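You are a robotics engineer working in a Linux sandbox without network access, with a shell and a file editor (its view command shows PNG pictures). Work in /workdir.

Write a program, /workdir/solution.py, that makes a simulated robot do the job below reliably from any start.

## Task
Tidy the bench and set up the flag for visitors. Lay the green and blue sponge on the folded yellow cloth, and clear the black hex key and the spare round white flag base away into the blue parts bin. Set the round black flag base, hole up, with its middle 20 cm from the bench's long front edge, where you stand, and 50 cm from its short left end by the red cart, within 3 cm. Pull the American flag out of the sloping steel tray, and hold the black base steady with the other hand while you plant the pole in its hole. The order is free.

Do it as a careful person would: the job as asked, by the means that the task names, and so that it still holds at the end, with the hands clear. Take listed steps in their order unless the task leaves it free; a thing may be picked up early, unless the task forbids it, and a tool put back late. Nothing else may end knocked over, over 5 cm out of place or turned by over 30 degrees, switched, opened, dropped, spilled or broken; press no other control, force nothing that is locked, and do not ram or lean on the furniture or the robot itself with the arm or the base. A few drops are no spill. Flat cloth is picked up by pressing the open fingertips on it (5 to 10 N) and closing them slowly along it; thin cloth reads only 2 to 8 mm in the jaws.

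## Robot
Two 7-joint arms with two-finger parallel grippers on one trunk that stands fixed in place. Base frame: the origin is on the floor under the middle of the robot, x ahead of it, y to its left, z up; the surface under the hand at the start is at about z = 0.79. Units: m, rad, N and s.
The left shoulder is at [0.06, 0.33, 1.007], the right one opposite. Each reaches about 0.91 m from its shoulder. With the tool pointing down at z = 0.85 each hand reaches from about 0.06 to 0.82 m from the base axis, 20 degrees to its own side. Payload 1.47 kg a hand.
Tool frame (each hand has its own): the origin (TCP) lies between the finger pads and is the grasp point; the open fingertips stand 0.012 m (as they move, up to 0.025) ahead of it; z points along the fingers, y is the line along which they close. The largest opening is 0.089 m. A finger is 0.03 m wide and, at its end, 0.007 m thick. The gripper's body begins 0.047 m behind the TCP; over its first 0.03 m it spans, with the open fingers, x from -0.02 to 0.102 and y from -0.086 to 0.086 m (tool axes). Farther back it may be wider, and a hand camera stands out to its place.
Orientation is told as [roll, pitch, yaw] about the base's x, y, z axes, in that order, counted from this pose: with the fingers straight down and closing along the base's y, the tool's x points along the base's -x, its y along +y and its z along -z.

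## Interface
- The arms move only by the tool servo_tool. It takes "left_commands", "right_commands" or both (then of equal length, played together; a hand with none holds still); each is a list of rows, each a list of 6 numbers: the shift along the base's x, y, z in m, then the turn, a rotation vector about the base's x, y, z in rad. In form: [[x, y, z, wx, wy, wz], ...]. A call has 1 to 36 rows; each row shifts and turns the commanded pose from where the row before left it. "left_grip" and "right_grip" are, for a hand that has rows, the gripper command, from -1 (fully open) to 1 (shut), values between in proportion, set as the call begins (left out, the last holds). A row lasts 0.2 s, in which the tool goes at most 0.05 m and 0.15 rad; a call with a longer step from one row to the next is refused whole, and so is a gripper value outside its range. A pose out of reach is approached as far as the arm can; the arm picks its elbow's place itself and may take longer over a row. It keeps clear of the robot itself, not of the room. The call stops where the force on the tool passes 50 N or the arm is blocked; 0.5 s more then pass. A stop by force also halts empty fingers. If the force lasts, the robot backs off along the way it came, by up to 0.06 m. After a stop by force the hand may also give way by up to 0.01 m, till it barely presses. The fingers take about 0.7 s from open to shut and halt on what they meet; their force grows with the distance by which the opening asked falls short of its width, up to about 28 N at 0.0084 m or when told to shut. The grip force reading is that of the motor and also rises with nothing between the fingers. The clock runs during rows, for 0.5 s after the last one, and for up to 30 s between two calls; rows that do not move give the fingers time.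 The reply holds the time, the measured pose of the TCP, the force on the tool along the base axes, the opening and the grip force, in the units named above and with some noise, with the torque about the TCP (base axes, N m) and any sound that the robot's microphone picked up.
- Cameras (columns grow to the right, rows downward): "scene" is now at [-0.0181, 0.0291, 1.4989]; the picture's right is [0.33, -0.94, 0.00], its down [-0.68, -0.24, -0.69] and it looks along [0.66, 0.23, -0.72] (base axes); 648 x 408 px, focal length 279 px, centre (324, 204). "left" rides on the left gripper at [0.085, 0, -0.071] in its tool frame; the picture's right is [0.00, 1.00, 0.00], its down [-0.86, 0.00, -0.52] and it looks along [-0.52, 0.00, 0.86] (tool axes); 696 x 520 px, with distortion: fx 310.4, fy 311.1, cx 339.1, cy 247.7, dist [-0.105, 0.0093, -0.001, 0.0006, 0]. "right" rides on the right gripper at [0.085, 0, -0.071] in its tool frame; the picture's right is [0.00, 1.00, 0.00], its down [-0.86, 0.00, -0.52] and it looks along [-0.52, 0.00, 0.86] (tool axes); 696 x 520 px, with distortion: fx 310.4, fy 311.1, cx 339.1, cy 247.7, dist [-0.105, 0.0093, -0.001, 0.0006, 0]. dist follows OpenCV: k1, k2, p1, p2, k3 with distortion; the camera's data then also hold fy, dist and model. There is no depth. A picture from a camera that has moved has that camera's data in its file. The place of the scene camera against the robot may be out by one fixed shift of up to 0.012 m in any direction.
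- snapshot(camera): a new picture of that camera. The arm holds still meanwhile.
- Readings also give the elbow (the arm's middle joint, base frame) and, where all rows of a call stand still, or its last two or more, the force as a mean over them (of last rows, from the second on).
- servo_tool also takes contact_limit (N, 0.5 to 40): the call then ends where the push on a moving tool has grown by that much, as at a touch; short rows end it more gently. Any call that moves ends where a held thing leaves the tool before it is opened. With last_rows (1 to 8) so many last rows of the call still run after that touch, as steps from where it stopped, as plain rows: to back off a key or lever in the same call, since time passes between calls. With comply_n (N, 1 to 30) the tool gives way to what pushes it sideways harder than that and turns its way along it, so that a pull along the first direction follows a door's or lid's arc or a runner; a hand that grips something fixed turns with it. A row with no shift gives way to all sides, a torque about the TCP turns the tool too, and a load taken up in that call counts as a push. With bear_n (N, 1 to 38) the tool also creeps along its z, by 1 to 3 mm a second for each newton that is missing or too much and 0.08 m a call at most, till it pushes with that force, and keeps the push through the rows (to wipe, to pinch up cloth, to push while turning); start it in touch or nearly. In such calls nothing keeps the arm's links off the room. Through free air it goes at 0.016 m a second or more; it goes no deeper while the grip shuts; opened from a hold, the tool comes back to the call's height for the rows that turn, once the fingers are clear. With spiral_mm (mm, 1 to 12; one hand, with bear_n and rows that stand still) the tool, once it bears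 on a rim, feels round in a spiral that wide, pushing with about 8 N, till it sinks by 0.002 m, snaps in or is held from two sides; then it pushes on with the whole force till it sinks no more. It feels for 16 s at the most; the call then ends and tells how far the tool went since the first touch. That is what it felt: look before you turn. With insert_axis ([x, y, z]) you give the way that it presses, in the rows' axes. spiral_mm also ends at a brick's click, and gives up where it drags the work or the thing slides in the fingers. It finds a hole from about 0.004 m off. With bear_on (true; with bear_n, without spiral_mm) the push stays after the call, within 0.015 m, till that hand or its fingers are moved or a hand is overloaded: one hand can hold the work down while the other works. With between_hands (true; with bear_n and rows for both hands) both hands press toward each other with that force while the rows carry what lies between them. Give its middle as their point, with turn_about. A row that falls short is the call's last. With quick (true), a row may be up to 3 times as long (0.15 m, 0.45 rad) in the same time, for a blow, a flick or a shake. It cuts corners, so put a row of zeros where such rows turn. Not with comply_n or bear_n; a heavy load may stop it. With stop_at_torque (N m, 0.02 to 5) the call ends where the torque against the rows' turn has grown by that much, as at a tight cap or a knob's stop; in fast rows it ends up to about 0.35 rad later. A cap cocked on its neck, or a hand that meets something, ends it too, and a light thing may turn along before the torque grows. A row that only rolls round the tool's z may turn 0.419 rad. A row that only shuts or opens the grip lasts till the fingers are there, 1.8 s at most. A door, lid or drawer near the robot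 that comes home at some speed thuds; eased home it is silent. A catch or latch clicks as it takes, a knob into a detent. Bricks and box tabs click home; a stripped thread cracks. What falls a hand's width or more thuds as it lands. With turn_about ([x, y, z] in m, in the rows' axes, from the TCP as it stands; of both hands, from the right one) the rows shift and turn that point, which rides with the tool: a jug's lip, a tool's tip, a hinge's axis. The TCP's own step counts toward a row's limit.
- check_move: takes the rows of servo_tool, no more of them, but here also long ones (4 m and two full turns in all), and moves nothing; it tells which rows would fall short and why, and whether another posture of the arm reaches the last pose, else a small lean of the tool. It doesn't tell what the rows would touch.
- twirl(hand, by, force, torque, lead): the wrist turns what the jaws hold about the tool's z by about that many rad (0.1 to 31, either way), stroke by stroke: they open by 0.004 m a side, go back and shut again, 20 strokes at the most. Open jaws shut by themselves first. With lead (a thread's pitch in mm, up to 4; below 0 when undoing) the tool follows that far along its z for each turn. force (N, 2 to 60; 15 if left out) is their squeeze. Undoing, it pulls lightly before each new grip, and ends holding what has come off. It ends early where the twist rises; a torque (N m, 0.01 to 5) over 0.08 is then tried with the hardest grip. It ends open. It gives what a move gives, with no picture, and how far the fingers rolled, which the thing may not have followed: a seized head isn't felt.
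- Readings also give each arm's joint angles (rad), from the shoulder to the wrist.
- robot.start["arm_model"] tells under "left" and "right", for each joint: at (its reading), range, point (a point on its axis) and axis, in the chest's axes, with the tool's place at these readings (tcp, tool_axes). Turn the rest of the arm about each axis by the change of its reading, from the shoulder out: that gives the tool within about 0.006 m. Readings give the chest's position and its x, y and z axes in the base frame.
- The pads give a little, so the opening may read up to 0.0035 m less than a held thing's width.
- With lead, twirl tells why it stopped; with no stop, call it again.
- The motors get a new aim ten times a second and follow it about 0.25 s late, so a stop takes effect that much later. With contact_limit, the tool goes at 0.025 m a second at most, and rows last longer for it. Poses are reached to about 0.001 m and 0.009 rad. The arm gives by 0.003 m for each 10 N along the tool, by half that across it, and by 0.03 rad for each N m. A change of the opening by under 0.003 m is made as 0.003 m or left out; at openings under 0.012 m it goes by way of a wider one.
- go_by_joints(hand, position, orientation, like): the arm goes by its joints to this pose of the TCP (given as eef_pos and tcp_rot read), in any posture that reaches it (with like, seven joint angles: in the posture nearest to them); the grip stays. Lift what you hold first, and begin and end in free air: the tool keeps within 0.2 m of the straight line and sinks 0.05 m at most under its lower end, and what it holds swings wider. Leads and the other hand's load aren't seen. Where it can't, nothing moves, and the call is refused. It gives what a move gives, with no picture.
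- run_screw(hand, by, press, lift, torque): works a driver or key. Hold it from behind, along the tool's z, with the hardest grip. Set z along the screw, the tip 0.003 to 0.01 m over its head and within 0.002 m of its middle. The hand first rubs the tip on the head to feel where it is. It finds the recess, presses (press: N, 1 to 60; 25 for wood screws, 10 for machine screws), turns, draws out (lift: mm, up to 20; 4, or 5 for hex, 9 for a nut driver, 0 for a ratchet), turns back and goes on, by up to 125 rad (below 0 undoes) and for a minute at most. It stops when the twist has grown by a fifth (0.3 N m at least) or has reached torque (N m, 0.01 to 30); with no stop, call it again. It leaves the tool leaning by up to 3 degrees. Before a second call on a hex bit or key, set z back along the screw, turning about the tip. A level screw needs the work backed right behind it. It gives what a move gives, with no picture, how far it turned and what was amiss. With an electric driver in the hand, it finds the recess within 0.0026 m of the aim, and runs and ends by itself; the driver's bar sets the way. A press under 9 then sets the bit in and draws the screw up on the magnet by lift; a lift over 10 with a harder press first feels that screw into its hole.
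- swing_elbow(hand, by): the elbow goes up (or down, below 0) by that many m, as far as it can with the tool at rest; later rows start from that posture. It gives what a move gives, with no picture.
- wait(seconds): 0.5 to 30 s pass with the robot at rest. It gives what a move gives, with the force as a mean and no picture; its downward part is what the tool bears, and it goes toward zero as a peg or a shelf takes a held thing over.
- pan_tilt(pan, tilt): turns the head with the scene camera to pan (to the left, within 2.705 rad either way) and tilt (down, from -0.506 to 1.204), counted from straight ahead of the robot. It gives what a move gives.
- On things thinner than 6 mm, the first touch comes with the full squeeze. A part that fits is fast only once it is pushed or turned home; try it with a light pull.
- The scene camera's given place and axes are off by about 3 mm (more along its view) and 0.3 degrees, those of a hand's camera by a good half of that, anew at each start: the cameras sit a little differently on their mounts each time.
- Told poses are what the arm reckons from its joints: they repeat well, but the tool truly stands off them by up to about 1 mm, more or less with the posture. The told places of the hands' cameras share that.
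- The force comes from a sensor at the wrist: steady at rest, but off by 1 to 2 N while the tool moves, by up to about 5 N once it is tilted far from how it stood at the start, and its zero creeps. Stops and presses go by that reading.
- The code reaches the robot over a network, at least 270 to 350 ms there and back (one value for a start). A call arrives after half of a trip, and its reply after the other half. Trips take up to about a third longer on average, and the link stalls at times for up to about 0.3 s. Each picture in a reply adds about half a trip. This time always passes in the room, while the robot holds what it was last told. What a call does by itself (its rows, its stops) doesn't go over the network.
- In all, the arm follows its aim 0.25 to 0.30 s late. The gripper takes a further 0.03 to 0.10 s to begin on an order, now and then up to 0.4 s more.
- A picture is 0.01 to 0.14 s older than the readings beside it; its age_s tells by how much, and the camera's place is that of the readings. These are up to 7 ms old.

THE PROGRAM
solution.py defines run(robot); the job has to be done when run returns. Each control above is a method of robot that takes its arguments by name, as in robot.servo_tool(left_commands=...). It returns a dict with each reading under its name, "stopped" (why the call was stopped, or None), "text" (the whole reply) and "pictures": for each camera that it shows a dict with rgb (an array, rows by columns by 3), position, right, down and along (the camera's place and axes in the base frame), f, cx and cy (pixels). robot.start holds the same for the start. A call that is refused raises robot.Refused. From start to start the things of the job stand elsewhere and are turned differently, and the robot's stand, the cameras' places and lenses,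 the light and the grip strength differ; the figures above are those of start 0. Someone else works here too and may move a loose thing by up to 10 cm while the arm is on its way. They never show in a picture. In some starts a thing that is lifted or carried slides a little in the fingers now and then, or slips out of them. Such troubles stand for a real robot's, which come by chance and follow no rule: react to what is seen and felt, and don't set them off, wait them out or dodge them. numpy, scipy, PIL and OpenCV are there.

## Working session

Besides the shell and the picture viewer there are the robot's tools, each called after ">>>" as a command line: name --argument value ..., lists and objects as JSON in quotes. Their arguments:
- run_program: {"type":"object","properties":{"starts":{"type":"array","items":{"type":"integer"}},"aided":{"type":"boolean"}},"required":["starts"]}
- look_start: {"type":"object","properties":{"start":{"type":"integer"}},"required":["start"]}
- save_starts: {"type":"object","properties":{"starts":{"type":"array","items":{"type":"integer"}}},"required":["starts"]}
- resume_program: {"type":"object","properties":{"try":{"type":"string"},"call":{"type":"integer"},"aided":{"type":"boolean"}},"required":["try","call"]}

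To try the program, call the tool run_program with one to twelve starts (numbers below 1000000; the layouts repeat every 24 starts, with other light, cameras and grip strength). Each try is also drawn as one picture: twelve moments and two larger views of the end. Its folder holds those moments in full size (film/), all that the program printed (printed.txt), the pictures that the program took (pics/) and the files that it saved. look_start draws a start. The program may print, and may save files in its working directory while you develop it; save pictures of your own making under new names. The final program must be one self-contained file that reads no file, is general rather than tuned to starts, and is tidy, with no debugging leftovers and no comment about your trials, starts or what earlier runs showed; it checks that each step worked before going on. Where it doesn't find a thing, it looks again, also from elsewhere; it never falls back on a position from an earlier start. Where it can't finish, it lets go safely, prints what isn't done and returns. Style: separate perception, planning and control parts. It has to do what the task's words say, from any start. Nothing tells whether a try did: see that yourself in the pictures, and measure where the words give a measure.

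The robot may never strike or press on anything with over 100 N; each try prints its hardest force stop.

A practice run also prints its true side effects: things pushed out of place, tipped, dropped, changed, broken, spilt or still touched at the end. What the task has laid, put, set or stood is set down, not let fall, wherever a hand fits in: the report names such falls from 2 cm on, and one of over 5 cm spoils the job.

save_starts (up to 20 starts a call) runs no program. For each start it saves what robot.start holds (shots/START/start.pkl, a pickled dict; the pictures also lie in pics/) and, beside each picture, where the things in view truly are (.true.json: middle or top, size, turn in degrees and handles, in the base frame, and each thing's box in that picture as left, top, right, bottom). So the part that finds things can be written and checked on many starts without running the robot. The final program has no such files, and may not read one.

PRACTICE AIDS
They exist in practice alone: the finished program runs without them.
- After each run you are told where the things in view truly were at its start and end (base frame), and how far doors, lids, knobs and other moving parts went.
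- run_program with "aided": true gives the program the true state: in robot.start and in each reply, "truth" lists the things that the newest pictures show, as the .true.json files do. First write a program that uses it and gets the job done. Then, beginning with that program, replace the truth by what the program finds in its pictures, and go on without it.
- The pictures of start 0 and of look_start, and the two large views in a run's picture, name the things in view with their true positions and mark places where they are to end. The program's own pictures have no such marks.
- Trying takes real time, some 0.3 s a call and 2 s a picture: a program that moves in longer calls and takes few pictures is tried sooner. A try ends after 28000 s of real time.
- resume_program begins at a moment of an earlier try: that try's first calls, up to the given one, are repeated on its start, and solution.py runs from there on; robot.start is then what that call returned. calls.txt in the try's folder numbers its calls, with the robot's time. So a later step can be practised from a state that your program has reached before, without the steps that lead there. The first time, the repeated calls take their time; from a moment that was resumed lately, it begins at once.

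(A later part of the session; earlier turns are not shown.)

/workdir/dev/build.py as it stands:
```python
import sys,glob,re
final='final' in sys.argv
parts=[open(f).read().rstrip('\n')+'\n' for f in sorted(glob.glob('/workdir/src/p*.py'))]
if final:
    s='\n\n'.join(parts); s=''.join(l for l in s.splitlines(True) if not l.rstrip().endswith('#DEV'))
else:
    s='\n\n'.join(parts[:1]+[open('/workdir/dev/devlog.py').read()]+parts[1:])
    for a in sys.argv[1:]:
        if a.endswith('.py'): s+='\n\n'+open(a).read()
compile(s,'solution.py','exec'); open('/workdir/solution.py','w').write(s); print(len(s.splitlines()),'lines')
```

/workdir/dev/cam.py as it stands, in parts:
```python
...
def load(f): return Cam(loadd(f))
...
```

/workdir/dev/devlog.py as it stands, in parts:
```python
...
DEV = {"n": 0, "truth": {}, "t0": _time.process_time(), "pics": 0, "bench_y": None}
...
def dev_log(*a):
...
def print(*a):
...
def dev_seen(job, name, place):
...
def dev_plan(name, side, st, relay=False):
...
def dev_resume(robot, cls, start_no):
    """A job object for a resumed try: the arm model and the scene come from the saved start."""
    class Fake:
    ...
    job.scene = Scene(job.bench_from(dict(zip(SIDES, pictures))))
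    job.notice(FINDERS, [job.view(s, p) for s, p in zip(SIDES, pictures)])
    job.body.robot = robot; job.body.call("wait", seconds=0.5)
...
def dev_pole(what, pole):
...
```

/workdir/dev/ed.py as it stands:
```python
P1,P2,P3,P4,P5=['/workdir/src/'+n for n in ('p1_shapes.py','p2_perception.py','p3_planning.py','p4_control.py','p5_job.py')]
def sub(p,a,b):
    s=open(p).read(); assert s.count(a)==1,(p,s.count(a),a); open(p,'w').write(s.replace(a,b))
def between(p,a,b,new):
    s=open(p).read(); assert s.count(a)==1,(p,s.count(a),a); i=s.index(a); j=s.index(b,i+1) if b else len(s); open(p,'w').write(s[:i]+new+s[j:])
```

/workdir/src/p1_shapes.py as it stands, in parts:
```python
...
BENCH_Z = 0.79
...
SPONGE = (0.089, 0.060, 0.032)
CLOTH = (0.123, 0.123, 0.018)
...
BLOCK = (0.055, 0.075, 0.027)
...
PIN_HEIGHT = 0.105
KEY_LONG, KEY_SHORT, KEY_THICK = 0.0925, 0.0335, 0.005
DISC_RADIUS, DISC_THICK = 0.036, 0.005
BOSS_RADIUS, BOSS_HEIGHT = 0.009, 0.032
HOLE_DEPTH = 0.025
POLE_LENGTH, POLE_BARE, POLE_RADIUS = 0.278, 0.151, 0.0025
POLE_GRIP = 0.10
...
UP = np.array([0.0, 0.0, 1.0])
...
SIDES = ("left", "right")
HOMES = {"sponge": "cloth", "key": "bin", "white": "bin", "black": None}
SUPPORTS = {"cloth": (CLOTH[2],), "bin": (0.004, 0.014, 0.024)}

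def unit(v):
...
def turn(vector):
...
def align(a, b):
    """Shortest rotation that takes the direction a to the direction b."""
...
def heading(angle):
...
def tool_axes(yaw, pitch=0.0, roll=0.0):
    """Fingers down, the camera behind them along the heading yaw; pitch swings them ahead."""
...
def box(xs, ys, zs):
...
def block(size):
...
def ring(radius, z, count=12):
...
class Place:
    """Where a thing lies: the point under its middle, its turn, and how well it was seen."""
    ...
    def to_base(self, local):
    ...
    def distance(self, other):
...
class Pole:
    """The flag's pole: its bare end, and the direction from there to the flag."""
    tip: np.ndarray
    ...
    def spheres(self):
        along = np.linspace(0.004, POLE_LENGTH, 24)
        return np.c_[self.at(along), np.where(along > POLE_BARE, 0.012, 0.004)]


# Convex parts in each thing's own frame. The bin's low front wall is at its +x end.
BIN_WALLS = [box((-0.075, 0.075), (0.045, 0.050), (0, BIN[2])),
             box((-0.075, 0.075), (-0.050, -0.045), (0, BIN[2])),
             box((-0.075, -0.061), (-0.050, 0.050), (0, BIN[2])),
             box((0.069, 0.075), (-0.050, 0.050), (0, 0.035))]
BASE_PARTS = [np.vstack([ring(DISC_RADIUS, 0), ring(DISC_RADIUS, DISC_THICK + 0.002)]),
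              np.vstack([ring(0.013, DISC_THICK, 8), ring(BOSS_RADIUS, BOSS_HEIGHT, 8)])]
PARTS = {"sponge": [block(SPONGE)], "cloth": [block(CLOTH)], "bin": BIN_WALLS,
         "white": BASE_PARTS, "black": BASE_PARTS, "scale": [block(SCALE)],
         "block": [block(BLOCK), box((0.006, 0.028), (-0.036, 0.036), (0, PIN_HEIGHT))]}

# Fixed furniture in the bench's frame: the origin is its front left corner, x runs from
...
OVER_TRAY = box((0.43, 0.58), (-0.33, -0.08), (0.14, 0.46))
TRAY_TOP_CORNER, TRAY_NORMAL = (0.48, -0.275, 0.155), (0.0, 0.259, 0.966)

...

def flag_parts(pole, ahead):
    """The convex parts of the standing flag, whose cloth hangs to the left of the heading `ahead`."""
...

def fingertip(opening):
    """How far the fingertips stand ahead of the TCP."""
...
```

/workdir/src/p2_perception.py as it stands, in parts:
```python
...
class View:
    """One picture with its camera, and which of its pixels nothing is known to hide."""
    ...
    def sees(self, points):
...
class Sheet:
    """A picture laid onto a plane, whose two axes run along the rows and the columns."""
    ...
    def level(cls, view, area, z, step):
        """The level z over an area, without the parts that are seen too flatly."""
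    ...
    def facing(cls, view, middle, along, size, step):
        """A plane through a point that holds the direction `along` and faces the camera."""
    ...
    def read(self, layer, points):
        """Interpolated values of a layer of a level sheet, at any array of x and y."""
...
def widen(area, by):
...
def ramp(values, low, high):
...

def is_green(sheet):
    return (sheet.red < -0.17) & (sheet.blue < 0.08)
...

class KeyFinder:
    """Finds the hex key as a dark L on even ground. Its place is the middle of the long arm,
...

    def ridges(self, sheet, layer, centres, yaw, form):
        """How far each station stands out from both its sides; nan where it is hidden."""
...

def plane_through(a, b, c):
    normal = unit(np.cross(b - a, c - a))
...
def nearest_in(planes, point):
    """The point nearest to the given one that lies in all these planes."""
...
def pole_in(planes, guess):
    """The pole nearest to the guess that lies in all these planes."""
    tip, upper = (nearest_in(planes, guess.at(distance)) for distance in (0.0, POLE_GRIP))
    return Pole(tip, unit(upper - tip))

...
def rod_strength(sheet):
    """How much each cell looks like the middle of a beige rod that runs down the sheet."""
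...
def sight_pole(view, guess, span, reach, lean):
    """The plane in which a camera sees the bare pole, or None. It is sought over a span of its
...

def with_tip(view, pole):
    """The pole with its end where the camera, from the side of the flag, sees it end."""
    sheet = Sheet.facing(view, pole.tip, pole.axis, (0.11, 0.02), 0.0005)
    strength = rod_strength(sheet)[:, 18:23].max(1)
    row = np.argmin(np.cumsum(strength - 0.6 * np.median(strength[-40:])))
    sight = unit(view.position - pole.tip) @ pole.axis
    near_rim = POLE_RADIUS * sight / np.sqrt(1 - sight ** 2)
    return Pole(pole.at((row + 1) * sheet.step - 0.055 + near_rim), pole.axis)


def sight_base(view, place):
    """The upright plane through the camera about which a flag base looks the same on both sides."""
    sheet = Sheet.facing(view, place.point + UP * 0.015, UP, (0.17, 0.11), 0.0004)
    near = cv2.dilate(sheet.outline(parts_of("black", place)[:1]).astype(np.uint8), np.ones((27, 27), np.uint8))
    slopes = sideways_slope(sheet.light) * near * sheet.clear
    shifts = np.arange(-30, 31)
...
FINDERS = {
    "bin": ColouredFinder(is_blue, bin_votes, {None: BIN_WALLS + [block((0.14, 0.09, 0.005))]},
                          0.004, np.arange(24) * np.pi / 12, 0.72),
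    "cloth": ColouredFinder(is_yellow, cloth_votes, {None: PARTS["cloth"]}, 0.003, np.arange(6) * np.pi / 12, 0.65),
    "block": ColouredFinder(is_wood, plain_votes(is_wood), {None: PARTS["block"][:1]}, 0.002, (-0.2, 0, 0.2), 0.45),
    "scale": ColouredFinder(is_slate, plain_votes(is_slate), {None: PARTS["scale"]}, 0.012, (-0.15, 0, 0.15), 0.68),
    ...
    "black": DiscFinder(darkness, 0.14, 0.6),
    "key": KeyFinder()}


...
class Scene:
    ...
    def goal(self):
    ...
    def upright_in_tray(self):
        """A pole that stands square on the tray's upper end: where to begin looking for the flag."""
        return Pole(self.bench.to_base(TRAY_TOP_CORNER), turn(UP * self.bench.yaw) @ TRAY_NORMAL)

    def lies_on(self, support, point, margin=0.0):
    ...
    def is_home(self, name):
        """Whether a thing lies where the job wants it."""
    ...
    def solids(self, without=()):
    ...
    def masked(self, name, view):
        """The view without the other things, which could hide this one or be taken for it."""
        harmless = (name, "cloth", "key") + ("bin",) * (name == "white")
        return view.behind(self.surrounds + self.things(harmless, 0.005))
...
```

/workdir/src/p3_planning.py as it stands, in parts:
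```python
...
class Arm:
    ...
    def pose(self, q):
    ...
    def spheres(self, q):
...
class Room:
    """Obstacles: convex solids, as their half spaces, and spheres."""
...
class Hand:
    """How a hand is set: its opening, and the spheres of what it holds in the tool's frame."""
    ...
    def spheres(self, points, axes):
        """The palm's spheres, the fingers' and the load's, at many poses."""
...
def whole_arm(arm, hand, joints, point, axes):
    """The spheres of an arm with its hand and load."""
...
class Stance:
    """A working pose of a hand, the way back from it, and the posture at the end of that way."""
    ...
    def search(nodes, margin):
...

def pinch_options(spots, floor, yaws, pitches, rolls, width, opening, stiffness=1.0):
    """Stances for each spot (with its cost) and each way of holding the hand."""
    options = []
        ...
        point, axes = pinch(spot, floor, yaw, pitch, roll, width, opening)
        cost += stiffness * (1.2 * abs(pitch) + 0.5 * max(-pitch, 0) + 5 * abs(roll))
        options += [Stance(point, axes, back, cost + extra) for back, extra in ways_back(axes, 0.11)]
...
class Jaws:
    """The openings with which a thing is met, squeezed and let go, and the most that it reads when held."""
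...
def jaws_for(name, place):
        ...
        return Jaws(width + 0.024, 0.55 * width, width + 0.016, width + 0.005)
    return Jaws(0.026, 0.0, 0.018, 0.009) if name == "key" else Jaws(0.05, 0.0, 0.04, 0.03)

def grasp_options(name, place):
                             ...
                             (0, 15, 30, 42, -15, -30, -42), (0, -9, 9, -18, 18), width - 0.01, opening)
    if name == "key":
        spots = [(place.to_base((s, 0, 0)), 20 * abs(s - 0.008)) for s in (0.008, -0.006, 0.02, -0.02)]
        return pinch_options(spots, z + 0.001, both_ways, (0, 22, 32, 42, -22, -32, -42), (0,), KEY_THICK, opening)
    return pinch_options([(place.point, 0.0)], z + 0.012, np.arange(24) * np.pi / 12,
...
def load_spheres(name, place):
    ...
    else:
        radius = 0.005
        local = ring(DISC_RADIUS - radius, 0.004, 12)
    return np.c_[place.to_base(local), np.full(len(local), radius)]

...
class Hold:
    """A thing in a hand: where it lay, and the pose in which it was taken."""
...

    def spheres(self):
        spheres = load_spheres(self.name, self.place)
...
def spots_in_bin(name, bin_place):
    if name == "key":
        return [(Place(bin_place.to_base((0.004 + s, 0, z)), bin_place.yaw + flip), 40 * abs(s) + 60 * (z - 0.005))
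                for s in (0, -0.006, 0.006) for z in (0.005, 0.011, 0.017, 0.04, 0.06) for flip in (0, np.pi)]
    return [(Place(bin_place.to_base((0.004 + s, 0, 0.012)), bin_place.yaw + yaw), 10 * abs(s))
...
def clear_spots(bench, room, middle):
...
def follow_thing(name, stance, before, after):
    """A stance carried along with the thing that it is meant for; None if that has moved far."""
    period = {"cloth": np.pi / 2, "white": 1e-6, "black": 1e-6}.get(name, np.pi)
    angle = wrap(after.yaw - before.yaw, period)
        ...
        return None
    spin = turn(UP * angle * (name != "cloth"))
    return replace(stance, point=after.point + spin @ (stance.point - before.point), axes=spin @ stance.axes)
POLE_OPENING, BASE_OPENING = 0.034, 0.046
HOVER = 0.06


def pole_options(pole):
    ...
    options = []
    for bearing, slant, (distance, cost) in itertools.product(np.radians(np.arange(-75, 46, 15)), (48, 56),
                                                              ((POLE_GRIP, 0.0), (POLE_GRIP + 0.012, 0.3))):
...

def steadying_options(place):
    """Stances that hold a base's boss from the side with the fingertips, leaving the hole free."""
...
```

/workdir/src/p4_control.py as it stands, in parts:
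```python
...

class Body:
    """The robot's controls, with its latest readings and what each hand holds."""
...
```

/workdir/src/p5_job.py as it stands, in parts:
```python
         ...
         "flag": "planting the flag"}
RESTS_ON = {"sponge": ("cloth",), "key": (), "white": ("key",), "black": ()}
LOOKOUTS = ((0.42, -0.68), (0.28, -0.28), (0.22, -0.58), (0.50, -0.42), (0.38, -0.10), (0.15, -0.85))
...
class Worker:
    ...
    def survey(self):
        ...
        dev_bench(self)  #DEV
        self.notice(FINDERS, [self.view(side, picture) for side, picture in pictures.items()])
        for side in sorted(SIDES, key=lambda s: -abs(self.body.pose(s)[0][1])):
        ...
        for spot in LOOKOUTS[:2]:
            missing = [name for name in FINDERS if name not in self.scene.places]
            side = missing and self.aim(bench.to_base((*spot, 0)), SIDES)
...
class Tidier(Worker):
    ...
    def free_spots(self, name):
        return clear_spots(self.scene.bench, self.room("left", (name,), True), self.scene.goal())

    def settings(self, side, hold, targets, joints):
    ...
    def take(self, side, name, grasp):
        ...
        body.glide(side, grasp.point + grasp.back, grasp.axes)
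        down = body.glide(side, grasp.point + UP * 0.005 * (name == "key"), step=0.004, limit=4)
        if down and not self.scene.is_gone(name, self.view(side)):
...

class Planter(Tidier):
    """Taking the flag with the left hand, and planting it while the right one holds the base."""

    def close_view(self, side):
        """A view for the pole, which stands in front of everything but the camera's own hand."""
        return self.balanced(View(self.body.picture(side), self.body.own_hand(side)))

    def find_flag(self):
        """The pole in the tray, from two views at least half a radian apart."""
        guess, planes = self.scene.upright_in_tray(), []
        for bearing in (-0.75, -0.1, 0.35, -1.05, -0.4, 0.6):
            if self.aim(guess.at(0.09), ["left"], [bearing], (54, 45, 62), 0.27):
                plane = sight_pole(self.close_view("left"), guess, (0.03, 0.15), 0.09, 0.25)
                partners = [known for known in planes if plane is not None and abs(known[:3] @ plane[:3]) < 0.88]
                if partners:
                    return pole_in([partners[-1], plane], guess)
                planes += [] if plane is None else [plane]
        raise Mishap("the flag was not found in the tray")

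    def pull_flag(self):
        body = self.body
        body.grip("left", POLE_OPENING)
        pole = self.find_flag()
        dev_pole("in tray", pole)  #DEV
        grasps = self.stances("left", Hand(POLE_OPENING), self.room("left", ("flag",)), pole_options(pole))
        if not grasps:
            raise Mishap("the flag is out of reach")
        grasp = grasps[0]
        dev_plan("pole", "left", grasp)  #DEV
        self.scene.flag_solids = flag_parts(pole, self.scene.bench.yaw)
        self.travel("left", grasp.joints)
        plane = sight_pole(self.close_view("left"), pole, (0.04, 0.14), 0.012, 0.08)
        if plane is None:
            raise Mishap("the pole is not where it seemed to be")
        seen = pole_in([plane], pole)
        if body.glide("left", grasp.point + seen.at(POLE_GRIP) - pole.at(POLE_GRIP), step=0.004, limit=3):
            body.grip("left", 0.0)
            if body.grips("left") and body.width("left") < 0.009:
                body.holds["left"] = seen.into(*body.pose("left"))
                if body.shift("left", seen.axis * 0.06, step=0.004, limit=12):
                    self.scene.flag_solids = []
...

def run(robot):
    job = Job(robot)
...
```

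```bash
cd /workdir; python3 - <<'E'
import sys; sys.path.insert(0,'dev')
from ed import *
# ---- shapes
between(P1,'''    """The flag's pole: its bare end''','''    def spheres(self):''','''    """The flag's pole: its bare end, the direction from there to the flag, and the side to which that flies."""
    tip: np.ndarray
    axis: np.ndarray
    fly: np.ndarray

    def at(self, distance):
        return self.tip + np.multiply.outer(distance, self.axis)

    def out_of(self, point, axes):
        """The pole, given in a tool's frame, in the base frame."""
        return Pole(axes @ self.tip + point, axes @ self.axis, axes @ self.fly)

    def into(self, point, axes):
        return Pole((self.tip - point) @ axes, self.axis @ axes, self.fly @ axes)

''')
sub(P1,'''        return np.c_[self.at(along), np.where(along > POLE_BARE, 0.012, 0.004)]
''','''        return np.c_[self.at(along), np.where(along > POLE_BARE, 0.012, 0.004)]

    def parts(self):
        """The convex parts of the standing flag."""
        stick = (self.at(np.array([0, POLE_LENGTH]))[:, None] + ring(0.005, 0, 4)).reshape(-1, 3)
        hem = [self.at(height) + 0.12 * turn(UP * a) @ self.fly for height in (0.09, 0.2) for a in (-0.65, 0, 0.65)]
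        return [stick, np.vstack([self.at(np.array([POLE_BARE, POLE_LENGTH])), hem])]


def lying_pole(place):
    """The pole of a flag that lies flat. Its place is where it is gripped; form tells the side of its cloth."""
    return Pole(place.to_base((-POLE_GRIP, 0, POLE_RADIUS)), heading(place.yaw),
                heading(place.yaw + place.form * np.pi / 2))
''')
between(P1,'def flag_parts(pole, ahead):','def fingertip','')
sub(P1,'''         "block": [block(BLOCK), box((0.006, 0.028), (-0.036, 0.036), (0, PIN_HEIGHT))]}''','''         "block": [block(BLOCK), box((0.006, 0.028), (-0.036, 0.036), (0, PIN_HEIGHT))],
         "flag": [box((-POLE_GRIP, POLE_LENGTH - POLE_GRIP), (-0.003, 0.003), (0, 0.008))]}''')
sub(P1,'''TRAY_TOP_CORNER, TRAY_NORMAL = (0.48, -0.275, 0.155), (0.0, 0.259, 0.966)''','''TRAY_TOP_CORNER, TRAY_NORMAL, TRAY_FLY = (0.48, -0.275, 0.155), (0.0, 0.259, 0.966), (0.8, 0.6, 0.0)''')

# ---- perception
between(P2,'class KeyFinder:','    def ridges(','''class RodFinder:
    """Finds a thin thing by stations that stand out from both their sides: ten along its x axis and three that
    tell its ends apart; four more, beyond its ends, must not. Its form is 1, or -1 if it lies mirrored."""
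    least_quality, least_rating = 0.8, 0.5

    def __init__(self, stations, across):
        stations, across = np.array(stations), 0.007 * np.array(across)
        self.probes = np.stack([stations, stations + across, stations - across])

    def layer(self, view, area, z):
        """A sheet, and a layer of it in which the thing is a ridge."""
        raise NotImplementedError

''')
sub(P2,'''def plane_through(a, b, c):''','''class KeyFinder(RodFinder):
    """Finds the hex key as a dark L. Its place is the middle of the long arm, with yaw toward the bend."""

    def __init__(self):
        half = KEY_LONG / 2
        super().__init__([(a, 0) for a in np.linspace(0.004 - half, half - 0.012, 10)]
                         + [(half, b) for b in (0.012, 0.020, KEY_SHORT - 0.005)]
                         + [(-half - 0.01, 0), (half + 0.012, 0), (half, KEY_SHORT + 0.01), (half, -0.011)],
                         [(0, 1)] * 10 + [(1, 0)] * 3 + [(0, 1)] * 2 + [(1, 0)] * 2)

    def layer(self, view, area, z):
        sheet = Sheet.level(view, widen(area, 0.07), z + KEY_THICK / 2, 0.001)
        colour = np.maximum(np.abs(sheet.red) - 0.15, 0) + np.maximum(-sheet.blue - 0.12, 0)
        return sheet, cv2.blur(1.5 * np.clip(sheet.blue, -0.15, 0.15) - sheet.light - 2 * colour, (3, 3))


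class FlagFinder(RodFinder):
    """Finds the flag where it lies, as a pale rod with red stripes beside its far end."""
    least_quality = 0.6

    def __init__(self):
        along = np.r_[np.linspace(0.025, 0.13, 10), 0.003, 0.009, 0.016, -0.004, -0.008, -0.013, -0.02]
        super().__init__([(a - POLE_GRIP, 0) for a in along], [(0, 1)] * len(along))

    def layer(self, view, area, z):
        sheet = Sheet.level(view, widen(area, 0.2), z + POLE_RADIUS, 0.001)
        stripes = is_red(sheet).astype(np.uint8)
        sheet.stripes, sheet.tint = cv2.blur(stripes.astype(np.float32), (90, 90)), 0.2 * sheet.tint
        pale = np.where(cv2.dilate(stripes, np.ones((11, 11), np.uint8)), 0, sheet.light - sheet.blue)
        return sheet, cv2.blur(0.4 * pale, (3, 3))

    def score(self, sheet, layer, centres, yaw, form, full=0.15):
        stripes = np.nan_to_num(sheet.read(sheet.stripes, centres + (turn(UP * yaw) @ (0.1, 0.04 * form, 0))[:2]))
        return super().score(sheet, layer, centres, yaw, form, full) * (0.85 * ramp(stripes, 0, 0.06) + 0.4 * stripes)


def plane_through(a, b, c):''')
sub(P2,'''def is_green(sheet):''','''def is_red(sheet):
    return (sheet.red > 0.6) & (sheet.blue > -0.3)


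def is_green(sheet):''')
sub(P2,'''    return Pole(tip, unit(upper - tip))''','''    return replace(guess, tip=tip, axis=unit(upper - tip))''')
between(P2,'def with_tip(view, pole):','def sight_base','''def with_tip(view, pole):
    """The pole with its end where the camera sees it end, or None if that isn't in sight."""
    sheet = Sheet.facing(view, pole.tip, pole.axis, (0.11, 0.02), 0.0005)
    strength = rod_strength(sheet)[:, 18:23].max(1)
    full = np.percentile(strength, 80)
    row = np.argmin(np.cumsum((strength - 0.55 * full) * sheet.clear[:, 20]))
    dev_log("tip", round(float(full), 2), round((row + 1) * sheet.step - 0.055, 4), "".join(str(int(min(s, 0.99) * 10)) if c else "." for s, c in zip(strength[::3], sheet.clear[::3, 20])))  #DEV
    if full < 0.2 or not 6 < row < len(strength) - 20 or not sheet.clear[row - 6:row + 12, 20].all():
        return None
    sight = abs(unit(view.position - pole.tip) @ pole.axis)
    near_rim = POLE_RADIUS * sight / np.sqrt(1 - sight ** 2)
    return replace(pole, tip=pole.at((row + 1) * sheet.step - 0.055 + near_rim))


''')
sub(P2,'''    "key": KeyFinder()}
''','''    "key": KeyFinder(),
    "flag": FlagFinder()}
ON_BENCH = [name for name in FINDERS if name != "flag"]
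''')
sub(P2,'''        return Pole(self.bench.to_base(TRAY_TOP_CORNER), turn(UP * self.bench.yaw) @ TRAY_NORMAL)
''','''        return Pole(np.array(TRAY_TOP_CORNER), unit(TRAY_NORMAL), np.array(TRAY_FLY)).out_of(
            self.bench.point, turn(UP * self.bench.yaw))
''')
sub(P2,'''harmless = (name, "cloth", "key") +''','''harmless = (name, "cloth", "key", "flag") +''')

# ---- planning
sub(P3,'''def pinch_options(spots, floor, yaws, pitches, rolls, width, opening, stiffness=1.0):
    """Stances for each spot (with its cost) and each way of holding the hand."""''','''def pinch_options(spots, floor, yaws, pitches, rolls, width, opening):
    """Stances for each spot (with its cost) and each way of holding the hand; the first pitch is best."""''')
sub(P3,'''        cost += stiffness * (1.2 * abs(pitch) + 0.5 * max(-pitch, 0) + 5 * abs(roll))''','''        cost += 1.2 * abs(abs(pitch) - np.radians(abs(pitches[0]))) + 0.5 * max(-pitch, 0) + 5 * abs(roll)''')
sub(P3,'''Jaws(0.026, 0.0, 0.018, 0.009) if name == "key" else''','''Jaws(0.026, 0.0, 0.018, 0.009) if name in THIN else''')
sub(P1,'''SUPPORTS = {''','''THIN = ("key", "flag")
SUPPORTS = {''')
sub(P3,'''    if name == "key":
        spots = [(place.to_base((s, 0, 0)), 20 * abs(s - 0.008)) for s in (0.008, -0.006, 0.02, -0.02)]
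        return pinch_options(spots, z + 0.001, both_ways, (0, 22, 32, 42, -22, -32, -42), (0,), KEY_THICK, opening)''','''    if name in THIN:
        spots = [(place.to_base((s, 0, 0)), 20 * abs(s - 0.008)) for s in (0.008, -0.006, 0.02, -0.02)]
        return pinch_options(spots, z + 0.001, both_ways, (22, 0, 32, 42, -22, -32, -42), (0,), KEY_THICK, opening)''')
sub(P3,'''    else:
        radius = 0.005
''','''    elif name == "flag":
        radius = 0.004
        local = box(np.linspace(0, POLE_LENGTH, 24) - POLE_GRIP, (0,), (0.003,))
    else:
        radius = 0.005
''')
sub(P3,'''40 * abs(s) + 60 * (z - 0.005))
                for s in (0, -0.006, 0.006) for z in (0.005, 0.011, 0.017, 0.04, 0.06) for flip in (0, np.pi)]''','''40 * abs(s) + cost)
                for s in (0, -0.006, 0.006) for flip in (0, np.pi)
                for z, cost in ((0.005, 0.0), (0.011, 0.3), (0.017, 0.6), (0.024, 1.4), (0.034, 5.0), (0.048, 7.0))]''')
sub(P3,'''{"cloth": np.pi / 2, "white": 1e-6, "black": 1e-6}.get(name, np.pi)''','''{"flag": 2 * np.pi, "white": 1e-6, "black": 1e-6}.get(name, np.pi)''')
sub(P3,'''turn(UP * angle * (name != "cloth"))''','''turn(UP * angle)''')
sub(P3,'''np.radians(np.arange(-75, 46, 15))''','''np.radians(np.arange(-60, 61, 15))''')
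sub(P3,'''HOVER = 0.06
''','''HOVER = 0.06
SLANT = np.radians(48)
''')
sub(P3,'''def steadying_options(place):''','''def lifting_options(place):
    """Stances that take the lying pole so that it sits in the hand as one from the tray does."""
    spots = [(place.to_base((s, 0, 0)), 30 * abs(s)) for s in (0, -0.015, 0.015)]
    return pinch_options(spots, place.point[2] + 0.001, [place.yaw], (-42, -34), (0,), KEY_THICK, 0.026)


def as_lying(held):
    """The hold with which a flag that is in the hand is laid down."""
    place = Place(UP * BENCH_Z, form=1 if held.fly[1] > 0 else -1)
    grasp = lifting_options(place)[0]
    return Hold("flag", place, grasp.point, grasp.axes)


def sits_well(held):
    """Whether a pole, given in the tool's frame, can be planted as it is held."""
    return 0.55 < np.arccos(-held.axis[2]) < 1.2 and 0.075 < np.linalg.norm(held.tip) < 0.15


def waiting_options(arm):
    """Stances in which a hand waits with the flag upright, out to its own side."""
    return [Stance(arm.shoulder + (0.5, 0.2 * np.sign(arm.shoulder[1]), 0.17), tool_axes(bearing, SLANT), np.zeros(3))
            for bearing in np.radians(np.arange(-20, 81, 20))]


def steadying_options(place):''')

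# ---- control
sub(P4,'''class Body:''','''class Skew(Mishap):
    """The pole doesn't sit in the hand as it should."""


class Body:''')

# ---- job
sub(P5,'''self.notice(FINDERS, [self.view(side, picture)''','''self.notice(ON_BENCH, [self.view(side, picture)''')
sub(P5,'''[name for name in FINDERS if name not in self.scene.places]''','''[name for name in ON_BENCH if name not in self.scene.places]''')
sub(P5,'''UP * 0.005 * (name == "key")''','''UP * 0.005 * (name in THIN)''')
sub(P5,'''            if name == "key":
                body.glide''','''            if name in THIN:
                body.glide''')
sub(P5,'''"white": ("key",), "black": ()}''','''"white": ("key",), "black": (), "flag": ()}''')
sub(P5,'''        return clear_spots(self.scene.bench, self.room("left", (name,), True), self.scene.goal())
''','''        """Roomy spots for a thing; the flag's heavy end has to point away from the bench's front edge."""
        spots = clear_spots(self.scene.bench, self.room("left", (name,), True), self.scene.goal())
        return [(spot, cost) for spot, cost in spots if name != "flag" or np.cos(spot.yaw - self.scene.bench.yaw) > -0.1]
''')
between(P5,'class Planter(Tidier):','def run(robot):','''class Planter(Tidier):
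    """Taking the flag with the left hand, and planting it while the right one holds the base."""

    def __init__(self, robot):
        super().__init__(robot)
        self.flag_left_tray = False

    def park(self, side):
        if isinstance(self.body.holds[side], Pole):
            for stance in self.stances(side, self.body.hand(side), self.room(side, alone=True),
                                       waiting_options(self.body.arms[side]), near=self.body.joints(side))[:1]:
                return self.travel(side, stance.joints)
        return super().park(side)

    def close_view(self, side):
        """A view for the pole, which stands in front of everything but the camera's own hand."""
        return self.balanced(View(self.body.picture(side), self.body.own_hand(side)))

    def find_pole(self, sides, guess, reach, lean):
        """A pole that stands near the guess, from two views at least half a radian apart; None if there is none."""
        planes = []
        for bearing in (-0.75, -0.1, 0.35, -1.05, -0.4, 0.6, 1.2):
            side = self.aim(guess.at(0.09), sides, [bearing], (54, 45, 62), 0.27)
            plane = side and sight_pole(self.close_view(side), guess, (0.035, 0.15), reach, lean)
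            if plane is not None:
                partners = [known for known in planes if abs(known[:3] @ plane[:3]) < 0.88]
                if partners:
                    return pole_in([partners[-1], plane], guess)
                planes.append(plane)
        return None

    def plan_planting(self, held, axes, near=None):
        """A stance for each hand at the base, clear of one another, for a pole held so in a hand with these axes."""
        place, arm = self.scene.places["black"], self.body.arms["right"]
        hand = Hand(2 * POLE_RADIUS, held.spheres()[5:])
        plans = []
        for steadying in self.stances("right", Hand(BASE_OPENING), self.room("right", ("black", "flag"), True),
                                      steadying_options(place), thorough=True):
            if plans and steadying.cost > min(plan[0] for plan in plans):
                break
            right = whole_arm(arm, Hand(2 * BOSS_RADIUS), steadying.working_joints, steadying.point, steadying.axes)
            plantings = self.stances("left", hand, Room(self.scene.solids(("black", "flag")), right),
                                     planting_options(held, axes, place, steadying.target), near=near)
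            plans += [(steadying.cost + planting.cost, steadying, planting) for planting in plantings[:1]]
        if not plans:
            raise Mishap("the hands can't both get at the base")
        return min(plans, key=lambda plan: plan[0])[1:]

    def pole_grasp(self, pole, options, opening):
        """The grasp on a pole from which the left arm best gets on to planting it; None if it reaches none."""
        _, planting = self.plan_planting(pole.into(options[0].point, options[0].axes), options[0].axes)
        grasps = self.stances("left", Hand(opening), self.room("left", ("flag",), True), options, near=planting.joints)
        return grasps[0] if grasps else None

    def pull_flag(self, pole):
        body, grasp = self.body, self.pole_grasp(pole, pole_options(pole), POLE_OPENING)
        if grasp is None:
            raise Mishap("the flag is out of reach")
        dev_pole("in tray", pole)  #DEV
        dev_plan("pole", "left", grasp)  #DEV
        body.grip("left", POLE_OPENING)
        self.travel("left", grasp.joints)
        plane = sight_pole(self.close_view("left"), pole, (0.04, 0.14), 0.012, 0.08)
        if plane is None:
            raise Mishap("the pole is not where it seemed to be")
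        seen = pole_in([plane], pole)
        if body.glide("left", grasp.point + seen.at(POLE_GRIP) - pole.at(POLE_GRIP), step=0.004, limit=3):
            body.grip("left", 0.0)
            if body.grips("left") and body.width("left") < 0.009:
                body.holds["left"] = seen.into(*body.pose("left"))
                if body.shift("left", seen.axis * 0.06, step=0.004, limit=12):
                    self.scene.flag_solids, self.flag_left_tray = [], True
                    body.shift("left", -0.08 * heading(self.scene.bench.yaw), step=0.015)
                    return
        self.failed.append(grasp)
        body.let_go("left", POLE_OPENING)
        body.shift("left", grasp.back, step=0.01)
        raise Mishap("the pole could not be pulled out")

    def lift_flag(self):
        """Picks the flag up from where it lies. Where the left hand can't, it is laid somewhere better."""
        place = self.scene.places["flag"]
        grasp = self.pole_grasp(lying_pole(place), lifting_options(place), jaws_for("flag", place).meet)
        if grasp is None:
            plan = self.choose("flag", self.free_spots("flag"))
            if plan is None:
                del self.scene.places["flag"]
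                raise Mishap("no hand can get at the flag")
            dev_plan("flag relay", plan[1], plan[2])  #DEV
            if self.take(plan[1], "flag", plan[2]):
                self.put(plan[1], relay=True)
            return
        dev_plan("flag", "left", grasp)  #DEV
        if self.take("left", "flag", grasp):
            hold = self.body.holds["left"]
            self.body.holds["left"] = lying_pole(hold.place).into(hold.point, hold.axes)
            self.rise("left")

    def fetch_flag(self):
        """Goes for the flag: in the tray as long as it may be there, else on the bench."""
        if not self.flag_left_tray and "flag" not in self.scene.places:
            pole = self.find_pole(["left"], self.scene.upright_in_tray(), 0.09, 0.25)
            if pole:
                self.scene.flag_solids = pole.parts()
                return self.pull_flag(pole)
        if "flag" not in self.scene.places:
            self.search("flag", np.r_[self.body.pose("left")[0][:2], BENCH_Z])
        self.scene.flag_solids, self.flag_left_tray = [], True
        return self.lift_flag()

    def held_pole(self):
        return self.body.holds["left"].out_of(*self.body.pose("left"))

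    def measure_pole(self, reach, lean, with_end):
        """Corrects how the pole lies in the left hand, from a view of each hand's camera."""
        guess, views = self.held_pole(), [self.close_view(side) for side in SIDES]
        planes = [sight_pole(view, guess, (0.004, 0.07), reach, lean) for view in views]
        pole = None if any(plane is None for plane in planes) else pole_in(planes, guess)
        if pole and with_end:
            pole = with_tip(views[1], pole)
        held = pole and pole.into(*self.body.pose("left"))
        dev_pole("held", pole or guess)  #DEV
        if not held or not sits_well(held):
            raise Skew("the pole does not sit in the hand as it should")
        self.body.holds["left"] = held
        if np.linalg.norm(pole.tip - guess.tip) > 0.015:
            raise Mishap("the pole has shifted in the hand")

    def steady_base(self, steadying):
        """Takes hold of the base, and on the way measures the pole that hovers over it."""
        body = self.body
        body.grip("right", BASE_OPENING)
        self.travel("right", steadying.joints)
        steadying = self.check_place("right", "black", steadying)
        if steadying is None or not self.scene.is_home("black"):
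            raise Mishap("the black base has moved")
        self.move_tip(self.scene.places["black"].point + UP * (BOSS_HEIGHT + HOVER), step=0.015)
        self.measure_pole(0.03, 0.35, with_end=True)
        if body.glide("right", steadying.point, step=0.004, limit=4):
            body.grip("right", 0.0)
            if 0.012 < body.width("right") < 0.03:
                return
        self.failed.append(steadying)
        raise Mishap("the black base could not be held")

    def sight_mouth(self, planting):
        """Draws the pole back till the left camera has the base in view. Tells where the hole opens."""
        bearing = np.arctan2(planting.axes[1, 2], planting.axes[0, 2])
        slant = np.arccos(-planting.axes[2, 2])
        nod = turn(heading(bearing + np.pi / 2) * max(slant - SLANT, 0))
        self.body.glide("left", planting.point + planting.back, nod @ planting.axes, step=0.015)
        place = expected = self.scene.places["black"]
        views = [self.view("left"), self.close_view("right")]
        for _ in range(2):
            place = replace(place, point=nearest_in([sight_base(view, place) for view in views], place.point))
        dev_seen(self, "black", place)  #DEV
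        dev_log("base in sight", views[0].sees(place.to_base(ring(DISC_RADIUS, 0))))  #DEV
        if place.distance(expected) > 0.011:
            raise Mishap("the black base is not where it was held")
        self.scene.places["black"] = place
        return place.point + UP * BOSS_HEIGHT

    def move_tip(self, point, **how):
        """Brings the pole's tip to a point, with the pole upright."""
        held, axes = self.body.holds["left"], self.body.pose("left")[1]
        axes = align(axes @ held.axis, UP) @ axes
        return self.body.glide("left", point - axes @ held.tip, axes, **how)

    def feel_for_hole(self, mouth):
        """Taps the pole lightly round the hole's likely place till it goes in. Tells the height of the rim."""
        guess, rim, doubt = HoleGuess(), mouth[2], 0.008
        for _ in range(12):
            self.move_tip(np.r_[mouth[:2] + guess.best(), rim + doubt], step=0.002)
            self.body.shift("left", -UP * (2 * doubt + 0.003), step=0.001, limit=2)
            tip = self.held_pole().tip
            dev_log("tap", (tip - mouth) * 1e3)  #DEV
            if tip[2] < rim - doubt:
                return rim
            guess.rule_out((tip - mouth)[:2])
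            rim, doubt = tip[2], 0.003
            self.body.shift("left", UP * doubt)
        return None

    def insert(self, planting):
        """Lines the pole up over the hole by both cameras, and pushes it home."""
        for _ in range(2):
            mouth = self.sight_mouth(planting)
            self.move_tip(mouth + UP * HOVER, step=0.015)
            if not self.move_tip(mouth + UP * 0.011, step=0.004, limit=3):
                break
            self.measure_pole(0.008, 0.12, with_end=False)
            rim = self.feel_for_hole(mouth)
            if rim is not None:
                home = not self.body.shift("left", -UP * HOLE_DEPTH, step=0.0015, limit=5)
                dev_log("depth", rim - self.held_pole().tip[2], home)  #DEV
                if home and rim - self.held_pole().tip[2] > 0.6 * HOLE_DEPTH:
                    return
            self.raise_pole(planting)
        raise Mishap("the pole did not go into the hole")

    def raise_pole(self, planting):
        rise = (planting.point + planting.back - self.body.pose("left")[0])[2]
        self.body.shift("left", UP * max(rise, 0), step=0.005)

    def leave_base(self, steadying):
        self.body.grip("right", BASE_OPENING)
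        self.body.shift("right", steadying.back * (0.4, 0.4, 0.15), step=0.005)
        self.body.glide("right", steadying.point + steadying.back, step=0.015)

    def plant(self):
        """Plants the held flag in the base and lets go of both. Tells how the pole was left."""
        body = self.body
        steadying, planting = self.plan_planting(body.holds["left"], body.pose("left")[1], body.joints("left"))
        dev_plan("steady", "right", steadying)  #DEV
        dev_plan("plant", "left", planting)  #DEV
        self.park("right")
        self.travel("left", planting.joints)
        try:
            self.steady_base(steadying)
            self.insert(planting)
            pole = self.held_pole()
            body.let_go("left", POLE_OPENING)
            body.shift("left", planting.back * (0.6, 0.6, 0.35), step=0.008)
            body.glide("left", planting.point + planting.back, step=0.015)
            self.scene.flag_solids = pole.parts()
            return pole
        finally:
            if body.holds["left"]:
                self.raise_pole(planting)
            if body.pose("right")[0][2] < steadying.point[2] + 0.06:
                self.leave_base(steadying)

    def flag_stands(self, pole):
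        """Whether the pole, with the hands away from it, still stands as it was left."""
        for side in SIDES:
            self.park(side)
        seen = self.find_pole(SIDES, pole, 0.02, 0.15)
        dev_pole("standing", seen or pole)  #DEV
        return seen is not None and np.linalg.norm(seen.tip - pole.tip) < 0.015 and seen.axis[2] > 0.985

    def lay_flag_down(self):
        if isinstance(self.body.holds["left"], Pole):
            self.body.holds["left"] = as_lying(self.body.holds["left"])
        self.clear_hands()

    def set_up_flag(self):
        """Plants the flag. One that has fallen, or that twice sits badly in the hand, is taken up from the bench."""
        self.bring("black")
        skews = 0
        for _ in range(10):
            try:
                if self.body.holds["left"] is None:
                    self.fetch_flag()
                if self.body.holds["left"]:
                    self.bring("black")
                    if self.flag_stands(self.plant()):
                        return
                    self.scene.places.pop("black")
            except Mishap as mishap:
                print(f"With the flag: {mishap}.")
                skews += isinstance(mishap, Skew)
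                if skews == 2:
                    skews = 0
                    self.lay_flag_down()
                self.clear_hands()
        raise Mishap("too many tries failed")


class Job(Planter):
    """The whole job, and what is left undone of it."""

    def __init__(self, robot):
        super().__init__(robot)
        self.undone = dict.fromkeys(TASKS, "it was not begun")

    def attempt(self, names):
        """Does those of these tasks that are still to do; a failed one doesn't stop the others."""
        for name in filter(self.undone.__contains__, names):
            try:
                self.set_up_flag() if name == "flag" else self.bring(name)
                del self.undone[name]
            except Mishap as mishap:
                self.undone[name] = str(mishap)
                self.make_safe()

    def make_safe(self):
        """Frees the hands and takes them away from the bench, as far as that can be done."""
        for step in (self.lay_flag_down, lambda: self.park("right"), lambda: self.park("left")):
            try:
                step()
            except Mishap as mishap:
                print(f"In clearing the hands: {mishap}.")

    def work(self):
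        self.survey()
        self.attempt(("sponge", "key", "black", "key", "white", "sponge", "key", "black"))
        self.attempt(("flag",))
        self.make_safe()


''')
E
grep -n "def dev_resume" -A12 dev/devlog.py | head -3; sed -i 's/job.notice(FINDERS, /job.notice(ON_BENCH, /' dev/devlog.py; grep -n "FINDERS" dev/*.py | head; python3 dev/build.py; for s in 8 9 3 11 4 10; do grep -B1 -m1 -E "servo l \{'left_grip': 0.24\}" runs/022_start$s/log.txt | cut -c1-100; done
```

```text
48:def dev_resume(robot, cls, start_no):
49-    """A job object for a resumed try: the arm model and the scene come from the saved start."""
50-    class Fake:
dev/reg2.py:25:            r=FINDERS[name].rate(j.scene.masked(name,v),j.scene.bench,known[name]); builtins.print(run[5:],n,name,'rate','None' if r is None else f'{r:.2f}','was',rest[:5],'z',j.body.pose(cam)[0][2].round(2))
dev/replay.py:20:            f=FINDERS[name].find(j.scene.masked(name,v),j.scene.bench,around(k.point,.17) if k else work_area(j.scene.bench),BENCH_Z); dev_seen(j,name,f)
dev/test_start.py:22:            t0=time.time(); f=FINDERS[n](v,b,work_area(b)); dt=time.time()-t0
2317 lines
[ 96] seen white [ 0.3751 -0.098   0.804 ] yaw 0 q 0.81 None err [-4.9 -6. ] tyaw -66.0 tilt 15
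[ 97]    servo l {'left_grip': 0.24} p [ 0.3749 -0.0933  0.9636] w 0.0336 gf 0.0 F [0.  0.1 0.3] t 2
[ 79] seen white [ 0.3528 -0.1746  0.804 ] yaw 0 q 0.86 None err [-6.2  1.4] tyaw 163.0 tilt 14
[ 80]    servo l {'left_grip': 0.24} p [ 0.3539 -0.1729  0.9599] w 0.0335 gf 0.1 F [-0.5 -0.1  0.4] 
[108] seen white [ 0.3712 -0.1366  0.804 ] yaw 0 q 0.90 None err [-2.8 10.4] tyaw 108.0 tilt 13
[109]    servo l {'left_grip': 0.24} p [ 0.3742 -0.1389  0.9625] w 0.0343 gf 0.0 F [ 0.7  0.6 -0.6] 
[107] seen white [ 0.3263 -0.1011  0.814 ] yaw 0 q 0.91 None err [ 3.3 -5.1] tyaw -65.0 tilt 15
[108]    servo l {'left_grip': 0.24} p [ 0.3198 -0.0995  0.9617] w 0.0337 gf 0.1 F [ 0.3 -0.2  0.1] 
[ 97] seen white [0.4477 0.3078 0.814 ] yaw 0 q 0.84 None err [ 2.7 -2.2] tyaw -119.0 tilt 15
[ 98]    servo l {'left_grip': 0.24} p [0.444  0.3054 0.9605] w 0.0337 gf 0.2 F [0.3 0.2 0.3] t 240.
[102] seen white [ 0.5143 -0.0606  0.794 ] yaw 0 q 0.84 None err [ 4.3 -5.6] tyaw 97.0 tilt 15
[103]    servo l {'left_grip': 0.24} p [ 0.5071 -0.0562  0.9614] w 0.034 gf 0.1 F [ 0.6 -0.3  0.3] t
```

```bash
cd /workdir; cat > dev/exp9.py <<'E'
def dev_before_flag(robot, start_no):
    job = dev_resume(robot, Job, start_no); sc = job.scene
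    sc.places.pop("key", None); sc.places.pop("white", None)
    sc.places["sponge"] = Place(sc.places["cloth"].point + UP * CLOTH[2], 0.0, 1.0, SPONGE)
    sc.places["black"] = Place(sc.goal())
    job.undone = {"flag": "no"}
    return job
def dev_which(robot):
    import json
    return json.load(open("/workdir/dev/exp_args.json"))
def run(robot):
    args = dev_which(robot); job = dev_before_flag(robot, args["start"]); body = job.body
    if args.get("drop"):
        plant, state = job.plant, {"n": 0}
        def dropping():
            state["n"] += 1
            if state["n"] == 1:
                p, a = body.pose("left"); t = job.scene.bench.to_base(args["drop"])
                body.glide("left", t, turn(UP * args.get("spin", 0)) @ a, step=0.02)
                body.grip("left", 0.03); body.grip("left", 0.0)
            return plant()
        job.plant = dropping
    if args.get("skew"):
        measure, state2 = job.measure_pole, {"n": 0}
        def skewed(*a, **k):
            state2["n"] += 1
            if state2["n"] <= 2: raise Skew("pretended")
            return measure(*a, **k)
        job.measure_pole = skewed
    job.attempt(("flag",)); job.make_safe(); print(job.undone)
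E
echo '{"start":3}' > dev/exp_args.json; python3 dev/build.py dev/exp9.py
```

```text
2349 lines
```

>>> resume_program --try "022_start3" --call 108 --aided true

```text
start 3: the program ran to its end; ended at 447 s after 66 calls; force stops 0; side effects: hex key was let fall 3 cm into its place; picture: runs/027_start3/film.png
truly, at the start (base frame, m): sponge middle [0.727, 0.075, 0.806]; folded cleaning cloth middle [0.376, 0.312, 0.8], turned 99.0 degrees; flag desk stand middle [0.659, -0.134, 0.806], turned -98.0 degrees; demo bench top [0.69, -0.26, 0.79], turned -90.0 degrees; small american flag middle [0.778, 0.182, 1.081], turned 124.0 degrees; black stand's hole top [0.659, -0.134, 0.797], turned -98.0 degrees; flag desk stand middle [0.634, 0.204, 0.806], turned 108.0 degrees; parts bin middle [0.381, -0.134, 0.822], turned -100.0 degrees; hex key middle [0.446, 0.13, 0.792], turned 1.0 degrees; bolt middle [0.384, -0.119, 0.803], turned -10.0 degrees; nut middle [0.357, -0.152, 0.798], turned -10.0 degrees; washer middle [0.402, -0.16, 0.795], turned -10.0 degrees
truly, at the end (base frame, m): sponge middle [0.372, 0.327, 0.826]; folded cleaning cloth middle [0.377, 0.318, 0.8], turned 99.0 degrees; flag desk stand middle [0.517, -0.067, 0.806], turned -57.0 degrees; demo bench top [0.69, -0.26, 0.79], turned -90.0 degrees; small american flag middle [0.519, -0.061, 0.937], turned 117.0 degrees; black stand's hole top [0.517, -0.067, 0.797], turned -57.0 degrees; flag desk stand middle [0.374, -0.147, 0.821], turned 108.0 degrees; parts bin middle [0.38, -0.136, 0.822], turned -100.0 degrees; hex key middle [0.377, -0.13, 0.797], turned -11.0 degrees
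truly, parts that move: kitchen scale tare button slides from 0 (shut) to 2 (open) mm: -0 at the start, -0 to -0 on the way, -0 at the end; button slides from 0 (shut) to 2 (open) mm: -0 at the start, -0 to -0 on the way, -0 at the end
With the flag: the left hand lost what it held.
{}
```

```bash
cd /workdir; cat > dev/lg.sh <<'E'
#!/bin/bash
# short log of a run folder (default: newest)
d=${1:-$(ls -d /workdir/runs/* | tail -1)}; [ -d "$d" ] || d=$(ls -d /workdir/runs/$1* | tail -1)
grep -vE "^\[ *[0-9]+\] +(servo|go_by|snap|wait)|^\[  0\] seen|route" $d/log.txt | sed -E 's/ x \[[^]]*\] back \[[^]]*\]//' | cut -c1-${2:-190}
E
chmod +x dev/lg.sh; dev/lg.sh; cat runs/027*/printed.txt
```

```text
[  3] pole line rival 0.0128 0.0629 0.55 seen 0.115 off -0.0173 slope -0.006
[  5] pole line rival 0.0165 0.0736 0.64 seen 0.115 off -0.012 slope -0.008
[  5] pole in tray [0.777  0.149  0.9476] [0.0005 0.2516 0.9678] centre [0.7771 0.1839 1.0821] truth ([0.778, 0.182, 1.081], 15) [0.517, -0.067, 0.797]
[  5] PLAN pole left  cost 0.74 [0.7692 0.1739 1.052 ] z [ 0.72  0.02 -0.7 ] q [ 0.14  0.16  0.13  1.84 -0.58  0.42 -2.07]
[  8] pole line rival 0.0 0.0653 0.65 seen 0.1 off 0.0001 slope -0.003
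[ 12] PLAN steady right  cost 0.17 [ 0.5155 -0.0712  0.837 ] z [-0.47  0.56 -0.68] q [ 0.13  0.6  -0.    1.48  0.66  1.59  0.83]
[ 12] PLAN plant left  cost 2.34 [ 0.5052 -0.0663  0.9045] z [ 0.7  -0.25 -0.67] q [ 0.31 -0.2   0.48  2.43 -1.12  0.28 -1.66]
[ 13] PRINT With the flag: the left hand lost what it held.
[ 16] seen flag [0.6894 0.0628 0.79  ] yaw 98 q 0.94 1 err [  3.4 -35.2] tyaw -171.0 tilt 90
[ 16] PLAN flag left  cost 2.55 [0.6908 0.0531 0.82  ] z [ 0.08 -0.55 -0.83] q [-0.24  0.74  0.73  1.44  0.1   0.84 -1.21]
[ 19] seen flag [0.6894 0.0618 0.79  ] yaw 99 q 0.89 1 err [  3.4 -36.2] tyaw -171.0 tilt 90
[ 22] rate flag 1.0
[ 27] PLAN steady right  cost 0.17 [ 0.5155 -0.0712  0.837 ] z [-0.47  0.56 -0.68] q [ 0.13  0.6  -0.    1.48  0.66  1.59  0.83]
[ 27] PLAN plant left  cost 3.45 [ 0.489  -0.0605  0.8873] z [ 0.78 -0.28 -0.56] q [ 0.05 -0.26  0.76  2.47 -1.65  0.25 -1.08]
[ 32] seen black [ 0.5173 -0.0666  0.79  ] yaw 0 q 0.77 None err [0.3 0.4] tyaw -76.0 tilt 0
[ 35] pole line rival 0.0017 0.0485 0.74 seen 0.066 off 0.0004 slope 0.002
[ 35] pole line rival 0.0036 0.0395 0.6 seen 0.066 off 0.001 slope 0.007
[ 35] tip 0.73 -0.001 00000000000000000000000000000000000057777777777777777777777777777777777777
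[ 35] pole held [ 0.5163 -0.0662  0.8811] [-0.0171  0.011   0.9998] centre [ 0.5139 -0.0647  1.0201] truth ([0.517, -0.067, 1.018], 1) [0.517, -0.067, 0.797]
[ 40] base line 0.0016 peak 2.29
[ 40] base line 0.0008 peak 1.82
[ 40] base line -0.0001 peak 2.2
[ 40] base line -0.0 peak 1.85
[ 40] seen black [ 0.5139 -0.0639  0.79  ] yaw 0 q 0.77 None err [-3.1  3.1] tyaw -57.0 tilt 0
[ 40] base in sight 0.8333333333333334
[ 44] pole line rival 0.0 0.0452 0.68 seen 0.066 off 0.0004 slope -0.019
[ 44] pole line rival 0.0003 0.0334 0.73 seen 0.046 off -0.0003 slope 0.0
[ 44] pole held [ 0.5125 -0.0629  0.8321] [ 0.0252 -0.0257  0.9994] centre [ 0.516  -0.0665  0.971 ] truth ([0.518, -0.067, 0.97], 1) [0.517, -0.067, 0.797]
[ 46] tap [  0.5465   0.4857 -10.7525]
[ 47] depth 0.022607574858071966 True
[ 61] pole line rival 0.0019 0.0704 0.61 seen 0.115 off -0.0001 slope 0.047
[ 64] pole line rival 0.0067 0.073 0.63 seen 0.115 off -0.0007 slope 0.052
[ 64] pole standing [ 0.5145 -0.0695  0.7997] [0.0083 0.0524 0.9986] centre [ 0.5156 -0.0622  0.9385] truth ([0.519, -0.061, 0.937], 3) [0.517, -0.067, 0.797]
[ 66] PRINT {}
With the flag: the left hand lost what it held.
{}
```

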